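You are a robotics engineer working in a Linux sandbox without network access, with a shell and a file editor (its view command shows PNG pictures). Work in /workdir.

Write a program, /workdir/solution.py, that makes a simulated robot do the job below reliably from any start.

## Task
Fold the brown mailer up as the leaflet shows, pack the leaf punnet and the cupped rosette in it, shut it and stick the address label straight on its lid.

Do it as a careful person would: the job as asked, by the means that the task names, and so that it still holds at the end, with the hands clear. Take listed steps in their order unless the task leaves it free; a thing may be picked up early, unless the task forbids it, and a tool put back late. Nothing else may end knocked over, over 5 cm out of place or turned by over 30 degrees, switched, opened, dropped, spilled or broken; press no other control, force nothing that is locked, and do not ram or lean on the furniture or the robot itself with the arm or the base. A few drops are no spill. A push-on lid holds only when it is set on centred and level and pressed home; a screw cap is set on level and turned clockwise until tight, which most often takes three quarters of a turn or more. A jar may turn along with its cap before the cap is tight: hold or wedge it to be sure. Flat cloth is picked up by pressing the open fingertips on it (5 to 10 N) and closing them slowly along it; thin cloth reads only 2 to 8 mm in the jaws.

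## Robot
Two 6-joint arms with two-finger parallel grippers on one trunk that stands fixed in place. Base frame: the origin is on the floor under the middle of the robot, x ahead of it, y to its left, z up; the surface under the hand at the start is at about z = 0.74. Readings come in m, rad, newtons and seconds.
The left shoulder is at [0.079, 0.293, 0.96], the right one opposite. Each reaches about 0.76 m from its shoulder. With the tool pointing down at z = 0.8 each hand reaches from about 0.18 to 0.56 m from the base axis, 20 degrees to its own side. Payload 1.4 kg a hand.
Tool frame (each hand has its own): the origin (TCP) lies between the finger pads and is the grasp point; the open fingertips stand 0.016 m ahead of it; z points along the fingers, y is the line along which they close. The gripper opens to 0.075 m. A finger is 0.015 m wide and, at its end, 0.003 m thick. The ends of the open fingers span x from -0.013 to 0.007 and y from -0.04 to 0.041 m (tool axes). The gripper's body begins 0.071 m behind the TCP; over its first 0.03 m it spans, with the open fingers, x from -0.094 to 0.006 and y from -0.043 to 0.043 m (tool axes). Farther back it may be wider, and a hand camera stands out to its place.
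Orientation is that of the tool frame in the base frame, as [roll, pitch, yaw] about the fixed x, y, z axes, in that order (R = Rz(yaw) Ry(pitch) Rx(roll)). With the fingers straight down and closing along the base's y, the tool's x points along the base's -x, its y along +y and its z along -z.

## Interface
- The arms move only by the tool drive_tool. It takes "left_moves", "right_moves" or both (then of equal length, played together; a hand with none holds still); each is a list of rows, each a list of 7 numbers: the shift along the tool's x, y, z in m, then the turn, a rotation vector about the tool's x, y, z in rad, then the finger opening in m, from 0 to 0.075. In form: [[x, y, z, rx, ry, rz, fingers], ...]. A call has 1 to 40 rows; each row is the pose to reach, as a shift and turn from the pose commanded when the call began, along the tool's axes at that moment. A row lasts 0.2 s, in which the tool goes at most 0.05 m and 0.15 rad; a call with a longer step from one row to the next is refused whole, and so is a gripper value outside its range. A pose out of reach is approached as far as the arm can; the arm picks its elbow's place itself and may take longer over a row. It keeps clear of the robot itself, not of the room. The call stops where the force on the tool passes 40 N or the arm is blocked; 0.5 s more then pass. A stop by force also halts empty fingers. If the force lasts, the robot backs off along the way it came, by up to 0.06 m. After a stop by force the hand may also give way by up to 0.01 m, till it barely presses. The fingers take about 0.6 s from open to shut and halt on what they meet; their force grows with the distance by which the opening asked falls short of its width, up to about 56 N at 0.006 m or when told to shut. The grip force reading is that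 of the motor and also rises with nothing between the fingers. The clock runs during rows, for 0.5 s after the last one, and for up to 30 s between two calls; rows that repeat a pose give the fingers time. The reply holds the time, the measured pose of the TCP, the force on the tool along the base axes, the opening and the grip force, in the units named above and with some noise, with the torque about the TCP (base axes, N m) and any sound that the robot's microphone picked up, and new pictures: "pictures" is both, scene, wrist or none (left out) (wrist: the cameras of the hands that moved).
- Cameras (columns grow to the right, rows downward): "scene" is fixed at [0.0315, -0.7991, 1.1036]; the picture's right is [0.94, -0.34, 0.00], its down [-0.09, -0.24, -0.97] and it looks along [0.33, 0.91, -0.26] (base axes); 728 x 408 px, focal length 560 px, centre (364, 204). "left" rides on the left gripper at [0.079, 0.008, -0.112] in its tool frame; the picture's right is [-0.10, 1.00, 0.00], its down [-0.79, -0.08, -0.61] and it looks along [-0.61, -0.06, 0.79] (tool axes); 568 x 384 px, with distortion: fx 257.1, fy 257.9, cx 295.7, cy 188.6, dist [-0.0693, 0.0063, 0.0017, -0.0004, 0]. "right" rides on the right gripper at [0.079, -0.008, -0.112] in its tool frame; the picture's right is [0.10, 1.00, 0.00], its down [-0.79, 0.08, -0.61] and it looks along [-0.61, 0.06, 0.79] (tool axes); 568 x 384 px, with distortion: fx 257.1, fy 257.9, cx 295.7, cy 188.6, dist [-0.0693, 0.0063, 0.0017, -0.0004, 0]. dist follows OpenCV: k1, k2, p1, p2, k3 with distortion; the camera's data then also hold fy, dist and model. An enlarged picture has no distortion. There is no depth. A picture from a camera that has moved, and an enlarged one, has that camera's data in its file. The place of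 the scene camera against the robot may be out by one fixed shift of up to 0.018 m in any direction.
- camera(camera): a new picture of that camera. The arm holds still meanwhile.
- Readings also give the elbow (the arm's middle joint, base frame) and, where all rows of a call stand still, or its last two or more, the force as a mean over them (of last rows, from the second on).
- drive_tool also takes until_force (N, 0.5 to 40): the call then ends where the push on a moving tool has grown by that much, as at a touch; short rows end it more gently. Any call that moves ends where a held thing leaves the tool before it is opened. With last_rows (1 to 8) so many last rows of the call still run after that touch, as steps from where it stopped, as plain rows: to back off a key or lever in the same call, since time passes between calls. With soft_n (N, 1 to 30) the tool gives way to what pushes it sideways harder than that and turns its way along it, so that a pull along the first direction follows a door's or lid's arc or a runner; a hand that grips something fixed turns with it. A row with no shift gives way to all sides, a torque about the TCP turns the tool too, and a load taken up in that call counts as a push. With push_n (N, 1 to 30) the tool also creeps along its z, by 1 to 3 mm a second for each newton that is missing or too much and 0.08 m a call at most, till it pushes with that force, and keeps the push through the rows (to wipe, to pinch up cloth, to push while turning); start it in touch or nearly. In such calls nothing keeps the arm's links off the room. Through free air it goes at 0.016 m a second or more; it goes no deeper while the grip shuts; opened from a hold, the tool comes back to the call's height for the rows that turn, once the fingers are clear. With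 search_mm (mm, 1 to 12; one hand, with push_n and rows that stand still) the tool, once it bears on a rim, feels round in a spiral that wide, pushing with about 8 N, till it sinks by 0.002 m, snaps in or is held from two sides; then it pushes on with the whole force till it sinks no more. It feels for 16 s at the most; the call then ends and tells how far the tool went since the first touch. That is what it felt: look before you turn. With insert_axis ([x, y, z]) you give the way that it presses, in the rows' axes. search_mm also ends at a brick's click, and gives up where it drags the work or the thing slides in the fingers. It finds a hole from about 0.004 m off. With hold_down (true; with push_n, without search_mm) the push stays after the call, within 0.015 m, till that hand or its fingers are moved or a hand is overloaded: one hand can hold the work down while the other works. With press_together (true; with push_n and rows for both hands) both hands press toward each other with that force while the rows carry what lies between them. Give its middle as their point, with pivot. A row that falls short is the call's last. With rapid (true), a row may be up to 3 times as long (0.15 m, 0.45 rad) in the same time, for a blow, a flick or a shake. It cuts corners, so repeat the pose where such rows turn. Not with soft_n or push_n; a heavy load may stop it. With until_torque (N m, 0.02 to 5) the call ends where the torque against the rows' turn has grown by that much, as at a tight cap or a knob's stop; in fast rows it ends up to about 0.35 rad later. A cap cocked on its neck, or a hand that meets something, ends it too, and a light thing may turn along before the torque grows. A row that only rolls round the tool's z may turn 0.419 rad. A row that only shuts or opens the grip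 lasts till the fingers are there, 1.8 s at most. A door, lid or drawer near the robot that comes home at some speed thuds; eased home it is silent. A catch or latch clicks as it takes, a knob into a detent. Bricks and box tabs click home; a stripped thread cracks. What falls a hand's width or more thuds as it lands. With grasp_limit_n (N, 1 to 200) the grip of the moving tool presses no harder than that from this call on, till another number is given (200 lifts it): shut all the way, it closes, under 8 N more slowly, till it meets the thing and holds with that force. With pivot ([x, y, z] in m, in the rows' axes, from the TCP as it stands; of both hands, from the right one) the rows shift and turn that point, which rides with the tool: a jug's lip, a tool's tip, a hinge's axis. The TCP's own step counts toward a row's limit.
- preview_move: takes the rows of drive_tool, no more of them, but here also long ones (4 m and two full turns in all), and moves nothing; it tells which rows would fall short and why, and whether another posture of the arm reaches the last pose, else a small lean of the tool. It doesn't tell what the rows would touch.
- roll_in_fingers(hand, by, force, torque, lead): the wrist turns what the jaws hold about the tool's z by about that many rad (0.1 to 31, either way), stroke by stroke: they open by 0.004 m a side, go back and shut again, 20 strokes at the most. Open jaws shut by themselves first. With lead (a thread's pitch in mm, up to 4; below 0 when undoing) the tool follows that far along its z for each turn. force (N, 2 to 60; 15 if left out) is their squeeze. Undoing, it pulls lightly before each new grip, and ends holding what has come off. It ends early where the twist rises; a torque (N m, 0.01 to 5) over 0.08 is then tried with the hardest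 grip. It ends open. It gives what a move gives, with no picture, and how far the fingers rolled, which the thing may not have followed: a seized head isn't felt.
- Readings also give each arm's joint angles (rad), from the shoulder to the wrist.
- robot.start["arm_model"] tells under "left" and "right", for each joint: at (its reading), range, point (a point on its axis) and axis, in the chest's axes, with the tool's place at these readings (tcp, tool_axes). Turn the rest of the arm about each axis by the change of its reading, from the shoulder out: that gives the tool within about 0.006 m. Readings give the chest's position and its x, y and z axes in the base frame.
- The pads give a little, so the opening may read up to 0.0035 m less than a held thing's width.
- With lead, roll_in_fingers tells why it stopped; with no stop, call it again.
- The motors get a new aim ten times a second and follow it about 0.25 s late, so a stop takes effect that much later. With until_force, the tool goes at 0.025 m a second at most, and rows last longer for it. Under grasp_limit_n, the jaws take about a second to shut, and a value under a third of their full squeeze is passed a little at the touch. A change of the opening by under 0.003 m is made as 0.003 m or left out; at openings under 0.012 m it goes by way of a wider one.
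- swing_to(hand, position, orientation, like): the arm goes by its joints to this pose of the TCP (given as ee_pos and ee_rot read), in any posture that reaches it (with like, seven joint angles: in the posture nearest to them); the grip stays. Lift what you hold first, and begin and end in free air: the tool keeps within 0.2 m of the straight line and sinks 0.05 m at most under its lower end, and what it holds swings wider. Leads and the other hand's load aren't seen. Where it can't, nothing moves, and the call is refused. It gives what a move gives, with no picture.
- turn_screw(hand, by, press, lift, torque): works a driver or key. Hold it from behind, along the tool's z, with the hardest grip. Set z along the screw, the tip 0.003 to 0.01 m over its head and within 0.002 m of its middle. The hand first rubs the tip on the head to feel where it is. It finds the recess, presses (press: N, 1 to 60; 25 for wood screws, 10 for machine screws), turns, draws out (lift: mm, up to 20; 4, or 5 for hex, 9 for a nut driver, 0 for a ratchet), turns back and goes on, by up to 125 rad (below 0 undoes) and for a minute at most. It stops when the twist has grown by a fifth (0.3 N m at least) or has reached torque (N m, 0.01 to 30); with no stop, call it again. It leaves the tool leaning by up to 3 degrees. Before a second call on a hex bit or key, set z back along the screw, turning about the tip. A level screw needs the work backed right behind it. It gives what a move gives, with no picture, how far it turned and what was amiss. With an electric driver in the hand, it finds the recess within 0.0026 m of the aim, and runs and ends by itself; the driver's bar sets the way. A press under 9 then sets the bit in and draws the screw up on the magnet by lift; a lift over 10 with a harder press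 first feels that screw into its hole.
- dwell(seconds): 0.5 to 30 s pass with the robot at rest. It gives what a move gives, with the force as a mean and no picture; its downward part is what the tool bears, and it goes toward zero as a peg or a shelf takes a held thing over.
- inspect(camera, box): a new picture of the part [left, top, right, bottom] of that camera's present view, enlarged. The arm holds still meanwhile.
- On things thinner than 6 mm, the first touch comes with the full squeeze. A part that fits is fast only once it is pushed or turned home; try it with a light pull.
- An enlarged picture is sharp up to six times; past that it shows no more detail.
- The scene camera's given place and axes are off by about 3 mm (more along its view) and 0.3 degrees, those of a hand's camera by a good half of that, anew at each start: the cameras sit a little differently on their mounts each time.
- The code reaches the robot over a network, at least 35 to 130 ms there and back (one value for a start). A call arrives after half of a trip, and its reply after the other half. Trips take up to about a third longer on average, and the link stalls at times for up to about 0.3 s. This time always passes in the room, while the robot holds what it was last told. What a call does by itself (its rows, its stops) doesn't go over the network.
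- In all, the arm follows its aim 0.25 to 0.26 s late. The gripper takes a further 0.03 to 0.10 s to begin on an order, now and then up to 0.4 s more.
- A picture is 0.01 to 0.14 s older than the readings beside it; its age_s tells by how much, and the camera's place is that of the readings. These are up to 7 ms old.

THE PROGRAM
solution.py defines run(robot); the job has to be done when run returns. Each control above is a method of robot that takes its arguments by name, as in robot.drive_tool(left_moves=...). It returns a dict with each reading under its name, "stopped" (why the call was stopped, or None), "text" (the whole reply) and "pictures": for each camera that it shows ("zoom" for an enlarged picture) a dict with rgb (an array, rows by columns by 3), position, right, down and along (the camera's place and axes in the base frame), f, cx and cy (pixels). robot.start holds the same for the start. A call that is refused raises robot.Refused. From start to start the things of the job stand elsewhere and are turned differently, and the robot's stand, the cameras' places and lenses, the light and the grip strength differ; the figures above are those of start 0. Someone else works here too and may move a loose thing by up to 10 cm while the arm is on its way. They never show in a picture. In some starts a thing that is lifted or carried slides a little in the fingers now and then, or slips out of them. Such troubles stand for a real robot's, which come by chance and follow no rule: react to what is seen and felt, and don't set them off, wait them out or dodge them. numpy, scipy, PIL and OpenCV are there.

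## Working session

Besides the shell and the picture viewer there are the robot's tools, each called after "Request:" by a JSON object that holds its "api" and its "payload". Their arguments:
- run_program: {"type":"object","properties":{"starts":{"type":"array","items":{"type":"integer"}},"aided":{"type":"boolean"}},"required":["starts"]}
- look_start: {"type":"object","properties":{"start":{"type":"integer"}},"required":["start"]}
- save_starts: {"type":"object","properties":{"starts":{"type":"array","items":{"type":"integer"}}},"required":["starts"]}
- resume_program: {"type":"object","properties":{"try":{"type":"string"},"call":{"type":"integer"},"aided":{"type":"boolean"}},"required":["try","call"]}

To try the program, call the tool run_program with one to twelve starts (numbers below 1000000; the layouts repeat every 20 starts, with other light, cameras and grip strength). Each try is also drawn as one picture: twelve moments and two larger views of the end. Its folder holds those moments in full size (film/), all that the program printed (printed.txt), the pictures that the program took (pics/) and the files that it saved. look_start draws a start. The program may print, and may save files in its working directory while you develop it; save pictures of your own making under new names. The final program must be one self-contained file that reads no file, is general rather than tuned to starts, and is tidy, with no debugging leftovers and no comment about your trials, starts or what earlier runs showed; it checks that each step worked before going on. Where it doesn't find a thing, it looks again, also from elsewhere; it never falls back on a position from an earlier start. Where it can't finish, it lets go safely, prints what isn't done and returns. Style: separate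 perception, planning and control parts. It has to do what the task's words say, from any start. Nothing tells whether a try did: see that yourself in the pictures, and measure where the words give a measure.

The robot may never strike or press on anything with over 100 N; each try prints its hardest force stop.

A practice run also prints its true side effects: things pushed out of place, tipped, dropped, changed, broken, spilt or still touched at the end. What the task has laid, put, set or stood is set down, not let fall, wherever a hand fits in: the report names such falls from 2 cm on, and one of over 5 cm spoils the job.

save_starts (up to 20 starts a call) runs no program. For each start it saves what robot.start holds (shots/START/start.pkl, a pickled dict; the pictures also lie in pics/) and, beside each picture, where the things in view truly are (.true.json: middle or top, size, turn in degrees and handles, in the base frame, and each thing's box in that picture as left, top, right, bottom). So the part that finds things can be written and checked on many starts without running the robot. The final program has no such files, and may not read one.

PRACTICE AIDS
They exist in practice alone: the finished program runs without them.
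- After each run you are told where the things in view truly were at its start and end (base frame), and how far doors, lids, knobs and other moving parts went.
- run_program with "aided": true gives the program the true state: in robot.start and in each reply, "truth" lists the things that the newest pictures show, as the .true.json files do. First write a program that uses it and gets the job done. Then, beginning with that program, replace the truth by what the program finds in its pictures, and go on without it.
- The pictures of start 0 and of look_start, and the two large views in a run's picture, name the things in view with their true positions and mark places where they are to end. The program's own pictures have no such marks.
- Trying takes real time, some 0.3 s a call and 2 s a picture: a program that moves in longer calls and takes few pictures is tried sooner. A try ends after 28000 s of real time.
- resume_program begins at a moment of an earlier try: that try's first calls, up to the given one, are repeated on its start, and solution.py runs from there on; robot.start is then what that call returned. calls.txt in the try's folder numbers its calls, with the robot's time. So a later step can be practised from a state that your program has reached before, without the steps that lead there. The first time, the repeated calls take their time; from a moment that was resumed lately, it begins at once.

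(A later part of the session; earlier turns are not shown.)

Request:
{"api": "resume_program", "payload": {"try": "055_start1", "call": 142, "aided": true}}

```text
start 1: the program ran to its end; ended at 455 s after 30 calls; force stops 0; side effects: post box front is still touched; picture: runs/057_start1/film.png
truly, at the start (base frame, m): brown mailer middle [0.282, -0.097, 0.741], turned -84.0 degrees; leaf punnet middle [0.357, 0.23, 0.76], turned -59.0 degrees; brown mailer inside top [0.286, -0.096, 0.743], turned -84.0 degrees; cupped rosette middle [0.442, 0.282, 0.763], turned -59.0 degrees; address label middle [0.419, -0.427, 0.815], turned -106.0 degrees; brown mailer right back ear middle [0.371, -0.189, 0.741], turned to 0.0 degrees (shut 90.0, open 0.0); brown mailer right outer wall middle [0.294, -0.211, 0.741], turned to -0.0 degrees (shut 90.0, open 0.0); brown mailer left inner wall middle [0.264, 0.086, 0.741], turned to -0.0 degrees (shut 90.0, open 0.0); brown mailer right wall top middle [0.298, -0.246, 0.741], turned to -0.0 degrees (shut 90.0, open 0.0); brown mailer left wall top middle [0.267, 0.052, 0.741], turned to -0.0 degrees (shut 90.0, open 0.0); brown mailer back wall middle [0.363, -0.088, 0.741], turned to -0.0 degrees (shut 90.0, open 0.0); brown mailer right inner wall middle [0.301, -0.28, 0.741], turned to -0.0 degrees (shut 90.0, open 0.0); brown mailer right lid wing middle [0.45, -0.175, 0.741], turned to 0.0 degrees (shut 90.0, open 0.0); brown mailer left outer wall middle [0.271, 0.018, 0.741], turned to -0.0 degrees (shut 90.0, open 0.0); brown mailer left back ear middle [0.351, 0.012, 0.741], turned to 0.0 degrees (shut 90.0, open 0.0); brown mailer right front ear middle [0.214, -0.206, 0.741],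 turned to -0.0 degrees (shut 90.0, open 0.0)
truly, at the end (base frame, m): brown mailer middle [0.387, -0.116, 0.742], turned -84.0 degrees; leaf punnet middle [0.357, 0.231, 0.76], turned -59.0 degrees; brown mailer inside top [0.391, -0.116, 0.743], turned -84.0 degrees; address label middle [0.419, -0.427, 0.815], turned -106.0 degrees; brown mailer right front ear middle [0.348, -0.222, 0.771], turned to 0.4 degrees (shut 90.0, open 0.0); brown mailer front wall middle [0.337, -0.121, 0.773], turned to 87.3 degrees (shut 90.0, open 0.0); brown mailer left front ear middle [0.35, -0.037, 0.772], turned to 83.9 degrees (shut 90.0, open 0.0); brown mailer left outer wall middle [0.376, -0.002, 0.742], turned to 0.0 degrees (shut 90.0, open 0.0); brown mailer left wall top middle [0.372, 0.033, 0.742], turned to 0.8 degrees (shut 90.0, open 0.0); brown mailer left back ear middle [0.426, -0.01, 0.771], turned to 0.5 degrees (shut 90.0, open 0.0); brown mailer left lid wing middle [0.431, -0.016, 0.851], turned to -5.8 degrees (shut 90.0, open 0.0); brown mailer left inner wall middle [0.368, 0.067, 0.742], turned to 0.3 degrees (shut 90.0, open 0.0); brown mailer right outer wall middle [0.399, -0.23, 0.742], turned to 0.4 degrees (shut 90.0, open 0.0); brown mailer back wall middle [0.437, -0.111, 0.773], turned to 88.8 degrees (shut 90.0, open 0.0); brown mailer right back ear middle [0.453, -0.21, 0.771], turned to -15.5 degrees (shut 90.0, open 0.0); brown mailer right wall top middle [0.403, -0.265, 0.742], turned to 0.4 degrees (shut 90.0, open 0.0)
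truly, parts that move: brown mailer right back ear turns from 90 (shut) to 0 (open) degrees: 0 at the start, -15.5 to 0 on the way, -15.5 at the end; brown mailer right outer wall turns from 90 (shut) to 0 (open) degrees: -0 at the start, -0 to 0.4 on the way, 0.4 at the end; brown mailer left inner wall turns from 90 (shut) to 0 (open) degrees: -0 at the start, -0 to 0.3 on the way, 0.3 at the end; brown mailer right wall top turns from 90 (shut) to 0 (open) degrees: -0 at the start, -0 to 0.4 on the way, 0.4 at the end; brown mailer left wall top turns from 90 (shut) to 0 (open) degrees: -0 at the start, -0.2 to 0.9 on the way, 0.8 at the end; brown mailer back wall turns from 90 (shut) to 0 (open) degrees: -0 at the start, -0 to 99.1 on the way, 88.8 at the end; brown mailer right inner wall turns from 90 (shut) to 0 (open) degrees: -0 at the start, -0 to -0 on the way, 0 at the end; brown mailer right lid wing turns from 90 (shut) to 0 (open) degrees: 0 at the start, 0 to 1.4 on the way, 1.3 at the end
[ 0.3  0.4 -2.9][-1.9  1.9 -2.7][-0.6  0.6 -3.2][ 1.7 -0.   1.9][0.3 0.5 0.3][1.5 0.3 0.8][-0.7  0.5  0.5][ 1.7 -0.2  1.1][-0.9  0.3 -1. ][ 0.7 -0.6  1.1][ 0.15 -0.06 -0.06 -0.02  0.13 -0.1   0.   -0.01  0.   -0.    0.01  0.    0.04]
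 plan 3.1 34 rows (315,172,48) (300,172,48) (300,192,36) (300,197,33) (315,197,33) (315,197,33) {'left wing': 1.3}
(307,172,48) [-122.   69.   46.] [-1. -4. -2.] [-0.  -0.  -0.2 -0.6 -0.3  0.6] -7 F=86 B=86 lbe=-16 rb
(300,172,48) [-115.   63.   44.] [-6.  6.  1.] [-0.8  0.3  0.1 -0.5  0.7  0.2] 1 F=86 B=87 lbe=-15 rb
(300,172,48) [-109.   37.   42.] [-14.   4.  -2.] [-1.6  0.8 -0.6 -1.9  0.2 -0.7] 56 F=87 B=106 lbe=8 lw=
(300,185,41) [-95.  38.  46.] [-9.  9.  4.] [-1.   1.  -0.4 -0.4  1.2 -0.3] 80 F=87 B=110 lbe=8 lw=
(300,197,33) [-93.  45.  44.] [-17.  19.   7.] [-1.8  1.2 -0.1 -0.5  3.1  0.5] 104 F=88 B=110 lbe=7 lw=
(300,197,33) [-89.  72.  47.] [-31.  42.  19.] [-2.5  2.   0.4 -0.6  9.5  0.5] 140 F=88 B=86 lw=-6 rbe=
(300,197,33) [-88.  81.  45.] [-35.  47.  20.] [-2.8  2.   0.3 -0.3 10.7  0.5] 152 F=88 B=78 lbe=-4 lw=
(315,197,33) [-91.  70.  45.] [-31.  49.  25.] [-2.8  2.5 -0.1  0.5 10.2 -1.1] 128 F=88 B=82 lbe=7 lw=-
(315,197,33) [-91.  49.  43.] [-5. 37. 27.] [-1.4  2.1  1.1  1.7  6.1 -0.3] 95 F=88 B=99 lbe=17 lw=
(315,197,33) [-96.  36.  47.] [ 5. 24. 17.] [-0.7  0.6  0.8  3.2  3.  -0.2] 90 F=88 B=102 lbe=17 lw
(315,197,33) [-107.   17.   52.] [0. 3. 1.] [-0.3 -0.  -0.   0.8  0.   0.1] 90 F=87 B=89 lw=-6 rbe=
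(315,197,33) [-109.   15.   59.] [1. 2. 1.] [-0.1 -0.1  0.   0.7  0.   0.4] 90 F=87 B=89 lw=-6 rbe=
checkpoint backear call 166
 plan 1.8 29 rows (135,197,33) (135,197,33) (135,197,33) (135,185,41) (135,197,33) (135,197,33) {}
   [-59. -33.  19.] [-53. -34.  25.] [-2.  1.  1.] 0 F=87 B=89 lfe=137 lw=-6 rbe=-16 (387 -116 -0 -84.2)
ears #172 F=87 B=89 lfe=84 lw=-6 rbe=-16 (387 -116 -0 -84.1)
checkpoint ears call 172
```

```bash
cd /workdir && wc -l src/*.py dev/*.py | tail -60
```

```text
   179 src/a_geom.py
    96 src/b_body.py
    83 src/b_box.py
    81 src/c_cam.py
   169 src/d_flat.py
    59 src/e_plan.py
   154 src/e_stroke.py
   210 src/f_ctl.py
   105 src/g_folds.py
     6 dev/build.py
    19 dev/cal1.py
    33 dev/cal2.py
   266 dev/common.py
    68 dev/common2.py
    36 dev/ctl0.py
    51 dev/e1.py
     5 dev/e10.py
    22 dev/e11.py
    17 dev/e12.py
    11 dev/e13.py
     8 dev/e14.py
    25 dev/e15.py
    16 dev/e16.py
    21 dev/e17.py
    11 dev/e18.py
    38 dev/e19.py
    22 dev/e2.py
    21 dev/e20.py
     7 dev/e21.py
    11 dev/e22.py
     9 dev/e23.py
    19 dev/e24.py
    10 dev/e25.py
    16 dev/e26.py
    14 dev/e27.py
    12 dev/e28.py
    55 dev/e3.py
    24 dev/e4.py
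    16 dev/e5.py
    24 dev/e6.py
    13 dev/e7.py
    15 dev/e8.py
    14 dev/e9.py
    56 dev/flat.py
    77 dev/kin.py
    27 dev/lay.py
  1195 dev/lib.py
   875 dev/lib_old.py
    13 dev/mont.py
     6 dev/off.py
    17 dev/ov.py
    14 dev/piv.py
    31 dev/pr.py
    21 dev/pv.py
     8 dev/rect.py
    59 dev/spy.py
     9 dev/t1.py
  4499 total
```

```bash
cd /workdir && cat src/a_geom.py src/b_body.py src/b_box.py
```

```text
import copy
from functools import partial

import cv2
import numpy as np
from scipy.optimize import least_squares
from scipy.spatial.transform import Rotation

# ======================================================================
# Geometry and arm kinematics
# ======================================================================

X, Y, Z = np.eye(3)
MM = 0.001
DEG = np.pi / 180
HANDS = ("left", "right")


class Trouble(Exception):
    """A step cannot be done, or did not work."""


def unit(v):
    v = np.asarray(v, float)
    return v / np.linalg.norm(v)


def rot_about(k, angle):
    """Rotations about the k-th axis; like most functions here, for one angle or for an array of them."""
    i, j = (k + 1) % 3, (k + 2) % 3
    R = np.zeros(np.shape(angle) + (3, 3))
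    R[..., k, k] = 1
    R[..., i, i] = R[..., j, j] = np.cos(angle)
    R[..., j, i] = np.sin(angle)
    R[..., i, j] = -R[..., j, i]
    return R


rot_x, rot_y, rot_z = (partial(rot_about, k) for k in range(3))


def from_rotvec(v):
    return cv2.Rodrigues(np.array(v, float))[0]


def to_rotvec(R):
    return Rotation.from_matrix(R).as_rotvec()


def pose(R, p):
    T = np.zeros(np.broadcast_shapes(np.shape(R)[:-2], np.shape(p)[:-1]) + (4, 4))
    T[..., :3, :3], T[..., :3, 3], T[..., 3, 3] = R, p, 1
    return T


def shift(p):
    return pose(np.eye(3), p)


def twist(x):
    """The pose made of the shift x[:3] and the rotation vector x[3:6]."""
    return pose(from_rotvec(x[3:6]), x[:3])


def untwist(T):
    return np.r_[T[:3, 3], to_rotvec(T[:3, :3])]


def inv(T):
    return pose(T[:3, :3].T, -T[:3, :3].T @ T[:3, 3])


def apply(T, points):
    points = np.asarray(points, float)
    offset = T[..., None, :3, 3] if points.ndim > 1 else T[..., :3, 3]
    return points @ T[..., :3, :3].swapaxes(-1, -2) + offset


def axes(z, x_hint):
    """The orientation with the given z axis whose x axis is nearest to the hint."""
    z = unit(z)
    x = unit(x_hint - z * np.dot(x_hint, z))
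    return np.column_stack([x, np.cross(z, x), z])


def heading(a):
    return np.array([np.cos(a), np.sin(a), 0.0])


def yaw_of(T):
    return np.arctan2(T[1, 0], T[0, 0])


def wrap(a):
    return (a + np.pi) % (2 * np.pi) - np.pi


DOWN = np.diag([-1.0, 1.0, -1.0])
SHOULDER = {"left": np.array([0.06, 0.3, 0.96]), "right": np.array([0.06, -0.3, 0.96])}
SHOULDER_OFFSET, UPPER_ARM, WRIST_LINK = 0.02, 0.264, 0.074
FOREARM, FOREARM_BEND = np.hypot(0.245, 0.06), np.arctan2(0.06, 0.245)
WRIST_TO_TCP = np.array([0.044, 0.0, 0.1663])
JOINT_LOW = np.array([-2.58, -1.535, FOREARM_BEND + 0.2, -1.535, 0.035, -2.059])
JOINT_HIGH = np.array([2.58, 2.059, 3.054, 1.535, 3.106, 2.059])
TIP = np.array([-0.001, 0.0, 0.016])


def chain(hand, q):
    """Points on the six joint axes, the axes, and the pose of the TCP."""
    q1, q2, q3, q4, q5, q6 = np.moveaxis(q, -1, 0)
    turret = rot_z(q1)
    shoulder = SHOULDER[hand] + turret[..., 0] * SHOULDER_OFFSET
    elbow = shoulder + (turret @ rot_y(q2))[..., 2] * UPPER_ARM
    wrist = elbow + (turret @ rot_y(q2 + q3 - FOREARM_BEND))[..., 2] * FOREARM
    pitched = turret @ rot_y(q2 + q3 + q4 - np.pi)
    centre = wrist - pitched[..., 2] * WRIST_LINK
    yawed = pitched @ rot_x(np.pi / 2 - q5)
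    R = yawed @ rot_z(-q6) @ DOWN
    points = np.stack([np.broadcast_to(SHOULDER[hand], centre.shape), shoulder, elbow, wrist, centre, centre], -2)
    directions = np.stack([turret[..., 2], *[turret[..., 1]] * 3, -pitched[..., 0], -yawed[..., 2]], -2)
    return points, directions, pose(R, centre + R @ WRIST_TO_TCP)


def forward(hand, q):
    return chain(hand, q)[2]


def jacobian(hand, q, point=TIP):
    points, directions, T = chain(hand, q)
    return np.vstack([np.cross(directions, apply(T, point) - points).T, directions.T])


def inverse(hand, T):
    """Joint angles for a pose of the TCP. Where the arm is too short, it is stretched toward the pose."""
    R = T[..., :3, :3]
    x, y, z = np.moveaxis(T[..., :3, 3] - R @ WRIST_TO_TCP - SHOULDER[hand], -1, 0)
    turret = np.arctan2(y, x)
    local = rot_z(-turret) @ R
    yaw = -np.arcsin(np.clip(local[..., 1, 2], -1, 1))
    pitch = np.arctan2(-local[..., 0, 2], -local[..., 2, 2])
    out, up = np.hypot(x, y) - SHOULDER_OFFSET + WRIST_LINK * np.sin(pitch), z + WRIST_LINK * np.cos(pitch)
    bend = np.arccos(np.clip((out * out + up * up - UPPER_ARM ** 2 - FOREARM ** 2) / (2 * UPPER_ARM * FOREARM), -1, 1))
    q2 = np.arctan2(out, up) - np.arctan2(FOREARM * np.sin(bend), UPPER_ARM + FOREARM * np.cos(bend))
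    q3 = bend + FOREARM_BEND
    rest = rot_x(yaw) @ rot_y(-pitch) @ local @ DOWN
    roll = -np.arctan2(rest[..., 1, 0], rest[..., 0, 0])
    return np.stack([turret, q2, q3, pitch + np.pi - q2 - q3, yaw + np.pi / 2, roll], -1)


def joint_margin(q):
    return np.minimum(q - JOINT_LOW, JOINT_HIGH - q).min(-1)


def gravity_torque(hand, q):
    """A rough figure for the torque that the arm's own weight puts on each joint."""
    p, directions, T = chain(hand, q)
    masses = ((1.5, (p[1] + p[2]) / 2, 2), (1.0, (p[2] + p[3]) / 2, 3), (0.8, p[4], 4),
              (0.75, p[4] + 0.07 * T[:3, 2], 6))
    torque = np.zeros(6)
    for mass, centre, count in masses:
        arm = centre - p[:count]
        torque[:count] += 9.81 * mass * (directions[:count, 1] * arm[:, 0] - directions[:count, 0] * arm[:, 1])
    return torque


def read_pose(reply, hand):
    return pose(Rotation.from_euler("xyz", reply[hand + "_ee_rot"]).as_matrix(), reply[hand + "_ee_pos"])


def tip_pose(R, p, point=TIP):
    """The pose of the TCP that puts a point of the tool at p."""
    return pose(R, np.asarray(p, float) - R @ point)


def blend(A, B, t, point=TIP):
    """A pose between A and B, such that the given point of the tool goes straight."""
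    R = A[:3, :3] @ from_rotvec(t * to_rotvec(A[:3, :3].T @ B[:3, :3]))
    return tip_pose(R, (1 - t) * apply(A, point) + t * apply(B, point), point)



# ======================================================================
# The robot's shape, as balls
# ======================================================================

def ball_row(a, b, count):
    """Evenly spaced balls (x, y, z, radius) from a to b, given in mm."""
    return np.linspace(a, b, count) * MM


FINGER_BALLS = np.vstack([
    ball_row((-1, 1.5, 12, 4.5), (-3, 5, -17, 7.5), 5), ball_row((-5, 7, -28, 9.5), (-8, 12, -58, 13), 3),
    ball_row((-10, 2, 4, 4.5), (-33, 5, -21, 6), 5), ball_row((-19, 5, -18, 8), (-30, 11, -56, 13), 3),
    ball_row((-40, 6, -32, 8), (-58, 9, -50, 10), 3), ball_row((-52, 12, -60, 12), (-88, 11, -61, 10), 3)])
PALM_BALLS = np.vstack([
    *(ball_row((-82, y, -80, 14), (-6, y, -80, 14), 5) for y in (-30, 0, 30)),
    ball_row((-44, 0, -105, 33), (-44, 0, -166, 35), 3), ball_row((-82, 0, -98, 16), (-82, 0, -98, 16), 1)])
CAMERA_BALLS = {hand: np.vstack([ball_row((0, 0, -118, 9), (62, 6 * side, -120, 8), 5),
                                 ball_row((82, 8 * side, -120, 17), (82, 8 * side, -120, 17), 1)])
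                for hand, side in (("left", 1), ("right", -1))}
WRIST_BALLS = np.vstack([ball_row((72, 0, 0, 40), (62, 0, 35, 40), 2), ball_row((0, 0, 74, 46), (30, 0, 60, 40), 2)])
FOREARM_BALLS = ball_row((-60, 0, 0, 42), (-60, 0, 245, 38), 6)
UPPER_ARM_BALLS = ball_row((0, 0, 0, 50), (0, 0, 264, 50), 5)


def hand_balls(hand, opening):
    """The gripper in its tool frame."""
    finger = FINGER_BALLS + [0, opening / 2, 0, 0]
    return np.vstack([finger, finger * [1, -1, 1, 1], PALM_BALLS, CAMERA_BALLS[hand]])


def moved_balls(T, balls):
    centres = apply(T, balls[:, :3])
    return np.concatenate([centres, np.broadcast_to(balls[:, 3:], centres.shape[:-1] + (1,))], -1)


def arm_balls(hand, q, opening):
    """Gripper, wrist, forearm and upper arm in the base frame."""
    points, directions, T = chain(hand, q)
    back, side = -directions[..., 4, :], directions[..., 3, :]
    wrist = pose(np.stack([back, side, np.cross(back, side)], -1), points[..., 4, :])
    forearm = pose(rot_z(q[..., 0]) @ rot_y(q[..., 1] + q[..., 2]), points[..., 2, :])
    upper_arm = pose(rot_z(q[..., 0]) @ rot_y(q[..., 1]), points[..., 1, :])
    return np.concatenate([moved_balls(T, hand_balls(hand, opening)), moved_balls(wrist, WRIST_BALLS),
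                           moved_balls(forearm, FOREARM_BALLS), moved_balls(upper_arm, UPPER_ARM_BALLS)], -2)


def gap_between(a, b):
    """The least distance between the balls `a` (or each of several such sets) and the balls `b`."""
    squares = (a[..., :3] ** 2).sum(-1, keepdims=True) + (b[:, :3] ** 2).sum(1) - 2 * a[..., :3] @ b[:, :3].T
    return (np.sqrt(np.maximum(squares, 0)) - a[..., 3:] - b[:, 3]).min((-1, -2))


class Slab:
    """A convex outline in the plane z = 0 of some frame, with a thickness."""

    def __init__(self, outline, thickness):
        corners = cv2.convexHull(np.array(outline, np.float32)[:, :2].copy())[:, 0].astype(float)
        sides = np.roll(corners, -1, 0) - corners
        normals = sides[:, ::-1] * [1, -1] / np.linalg.norm(sides, axis=1, keepdims=True)
        self.corners, self.thickness = corners, thickness
        self.planes = np.vstack([(0, 0, 1, 0), np.c_[normals, np.zeros(len(sides)), -(normals * corners).sum(1)]])


def cuboid(length, width, height):
    return Slab(np.array([(1, 1), (-1, 1), (-1, -1), (1, -1)]) * [length / 2, width / 2], height)


class Blocks:
    """Obstacles by name, each a pose and a slab."""

    def __init__(self, slabs):
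        self.names = list(slabs)
        self.planes = [(slab.planes @ inv(T)).astype(np.float32) for T, slab in slabs.values()]
        self.half = [np.float32(slab.thickness / 2) for _, slab in slabs.values()]

    def distances(self, balls):
        """The distance of each ball (columns) from each obstacle (rows)."""
        centres, radii = np.c_[balls[:, :3], np.ones(len(balls))].T.astype(np.float32), balls[:, 3].astype(np.float32)
        rows = []
        for planes, half in zip(self.planes, self.half):
            heights = planes @ centres
            beside, above = heights[1:].max(0), np.abs(heights[0]) - half
            outside = np.sqrt(np.maximum(beside, 0) ** 2 + np.maximum(above, 0) ** 2)
            rows.append(outside + np.minimum(np.maximum(beside, above), 0) - radii)
        return np.array(rows)

    def gaps(self, balls):
        """The least distance of each obstacle from a set of balls, or from each of several sets."""
        return self.distances(balls.reshape(-1, 4)).reshape(-1, *balls.shape[:-1]).min(-1)


PLINTH = (shift([0.0, 0.0, 0.82]), cuboid(0.344, 1.1, 0.09))
TABLE_TOP, CARD = 0.74, 0.003



# ======================================================================
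# The mailer: panels on creases. Its frame has u to the right, v toward the lid and w up.
# ======================================================================

BACKING = 0.03


class Panel:
    """A panel of the blank: its outline when flat, and the crease on which it folds up (given in mm)."""

    def __init__(self, parent, crease, outward, outline):
        self.parent = parent
        self.outward = np.array([*outward, 0.0])
        self.axis = np.cross(self.outward, Z)
        self.crease = self.outward * crease * MM
        self.outline = np.c_[np.array(outline) * MM, np.zeros(len(outline))]
        self.slab, self.thick_slab = Slab(self.outline, CARD), Slab(self.outline, CARD + BACKING)

    def fold(self, angle):
        R = from_rotvec(self.axis * angle)
        return pose(R, self.crease - R @ self.crease)


def mirrored(half):
    return [*half, *((-u, v) for u, v in half[::-1])]


PANELS = {
    "base": Panel(None, 0, (0, 1), mirrored([(83.3, -49), (83.3, 49)])),
    "front": Panel("base", 49, (0, -1), mirrored([(80, -49), (80, -112.9), (11.5, -112.9), (8, -104)])),
    "back": Panel("base", 49, (0, 1), mirrored([(80, 49), (80, 112.9), (72.3, 112.9), (72.3, 111.6)])),
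    "lid": Panel("back", 111.6, (0, 1), mirrored([(72.2, 111.6), (72.2, 206.4)])),
    "tuck": Panel("lid", 206.4, (0, 1), mirrored([(67.6, 206.4), (67.6, 245), (66.2, 251), (61.4, 258.6),
                                                  (54, 263.7), (48, 265)]))}
SIDE = {"left": -1, "right": 1}
for side_name, side_sign in SIDE.items():
    for part, holder, place, corners in (
            ("outer", "base", 83.3, [(83.3, -50.6), (147.6, -50.6), (147.6, 50.6), (83.3, 50.6)]),
            ("top", side_name + " outer", 146.3, [(146.3, -46.5), (153.1, -46.5), (153.1, 46.5), (146.3, 46.5)]),
            ("inner", side_name + " top", 153.1, [(153.1, -46.5), (214.6, -43.7), (214.6, 43.7), (153.1, 46.5)]),
            ("front ear", "front", 80, [(80, -53.3), (80, -110.2), (100.3, -109.3), (125.1, -94.6), (125.1, -56.9),
                                        (121.3, -53.3)]),
            ("back ear", "back", 80, [(80, 53.3), (121.3, 53.3), (125.1, 56.9), (125.1, 94.6), (100.3, 109.3),
                                      (80, 110.2)]),
            ("wing", "lid", 72.2, [(72.2, 116.4), (81, 117.1), (90.6, 120.7), (106, 131.8), (126.3, 155.8),
                                   (126.3, 182.1), (72.2, 201.4)])):
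        PANELS[f"{side_name} {part}"] = Panel(holder, place, (side_sign, 0), [(side_sign * u, v) for u, v in corners])


def family(name):
    """A panel and all that hang on it."""
    return [name, *(member for child, panel in PANELS.items() if panel.parent == name for member in family(child))]


class Mailer:
    """Where the mailer is, and how far each crease is folded."""

    def __init__(self, T, angles=None):
        self.pose = T
        self.angles = {name: 0.0 for name in PANELS} | (angles or {})

    def folded(self, **degrees):
        return Mailer(self.pose, self.angles | {name: angle * DEG for name, angle in degrees.items()})

    def placed(self, T):
        return Mailer(T, self.angles)

    def toward(self, other, t):
        angles = {name: a + t * (other.angles[name] - a) for name, a in self.angles.items()}
        return Mailer(blend(self.pose, other.pose, t, np.zeros(3)), angles)

    def poses(self):
        """For each panel, what takes its points from the flat blank to the base frame."""
        poses = {None: self.pose}
        for name, panel in PANELS.items():
            poses[name] = poses[panel.parent] @ panel.fold(self.angles[name])
        return poses

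    def boxes(self):
        poses = self.poses()
        return {name: (poses[name], panel.slab) for name, panel in PANELS.items()}
```

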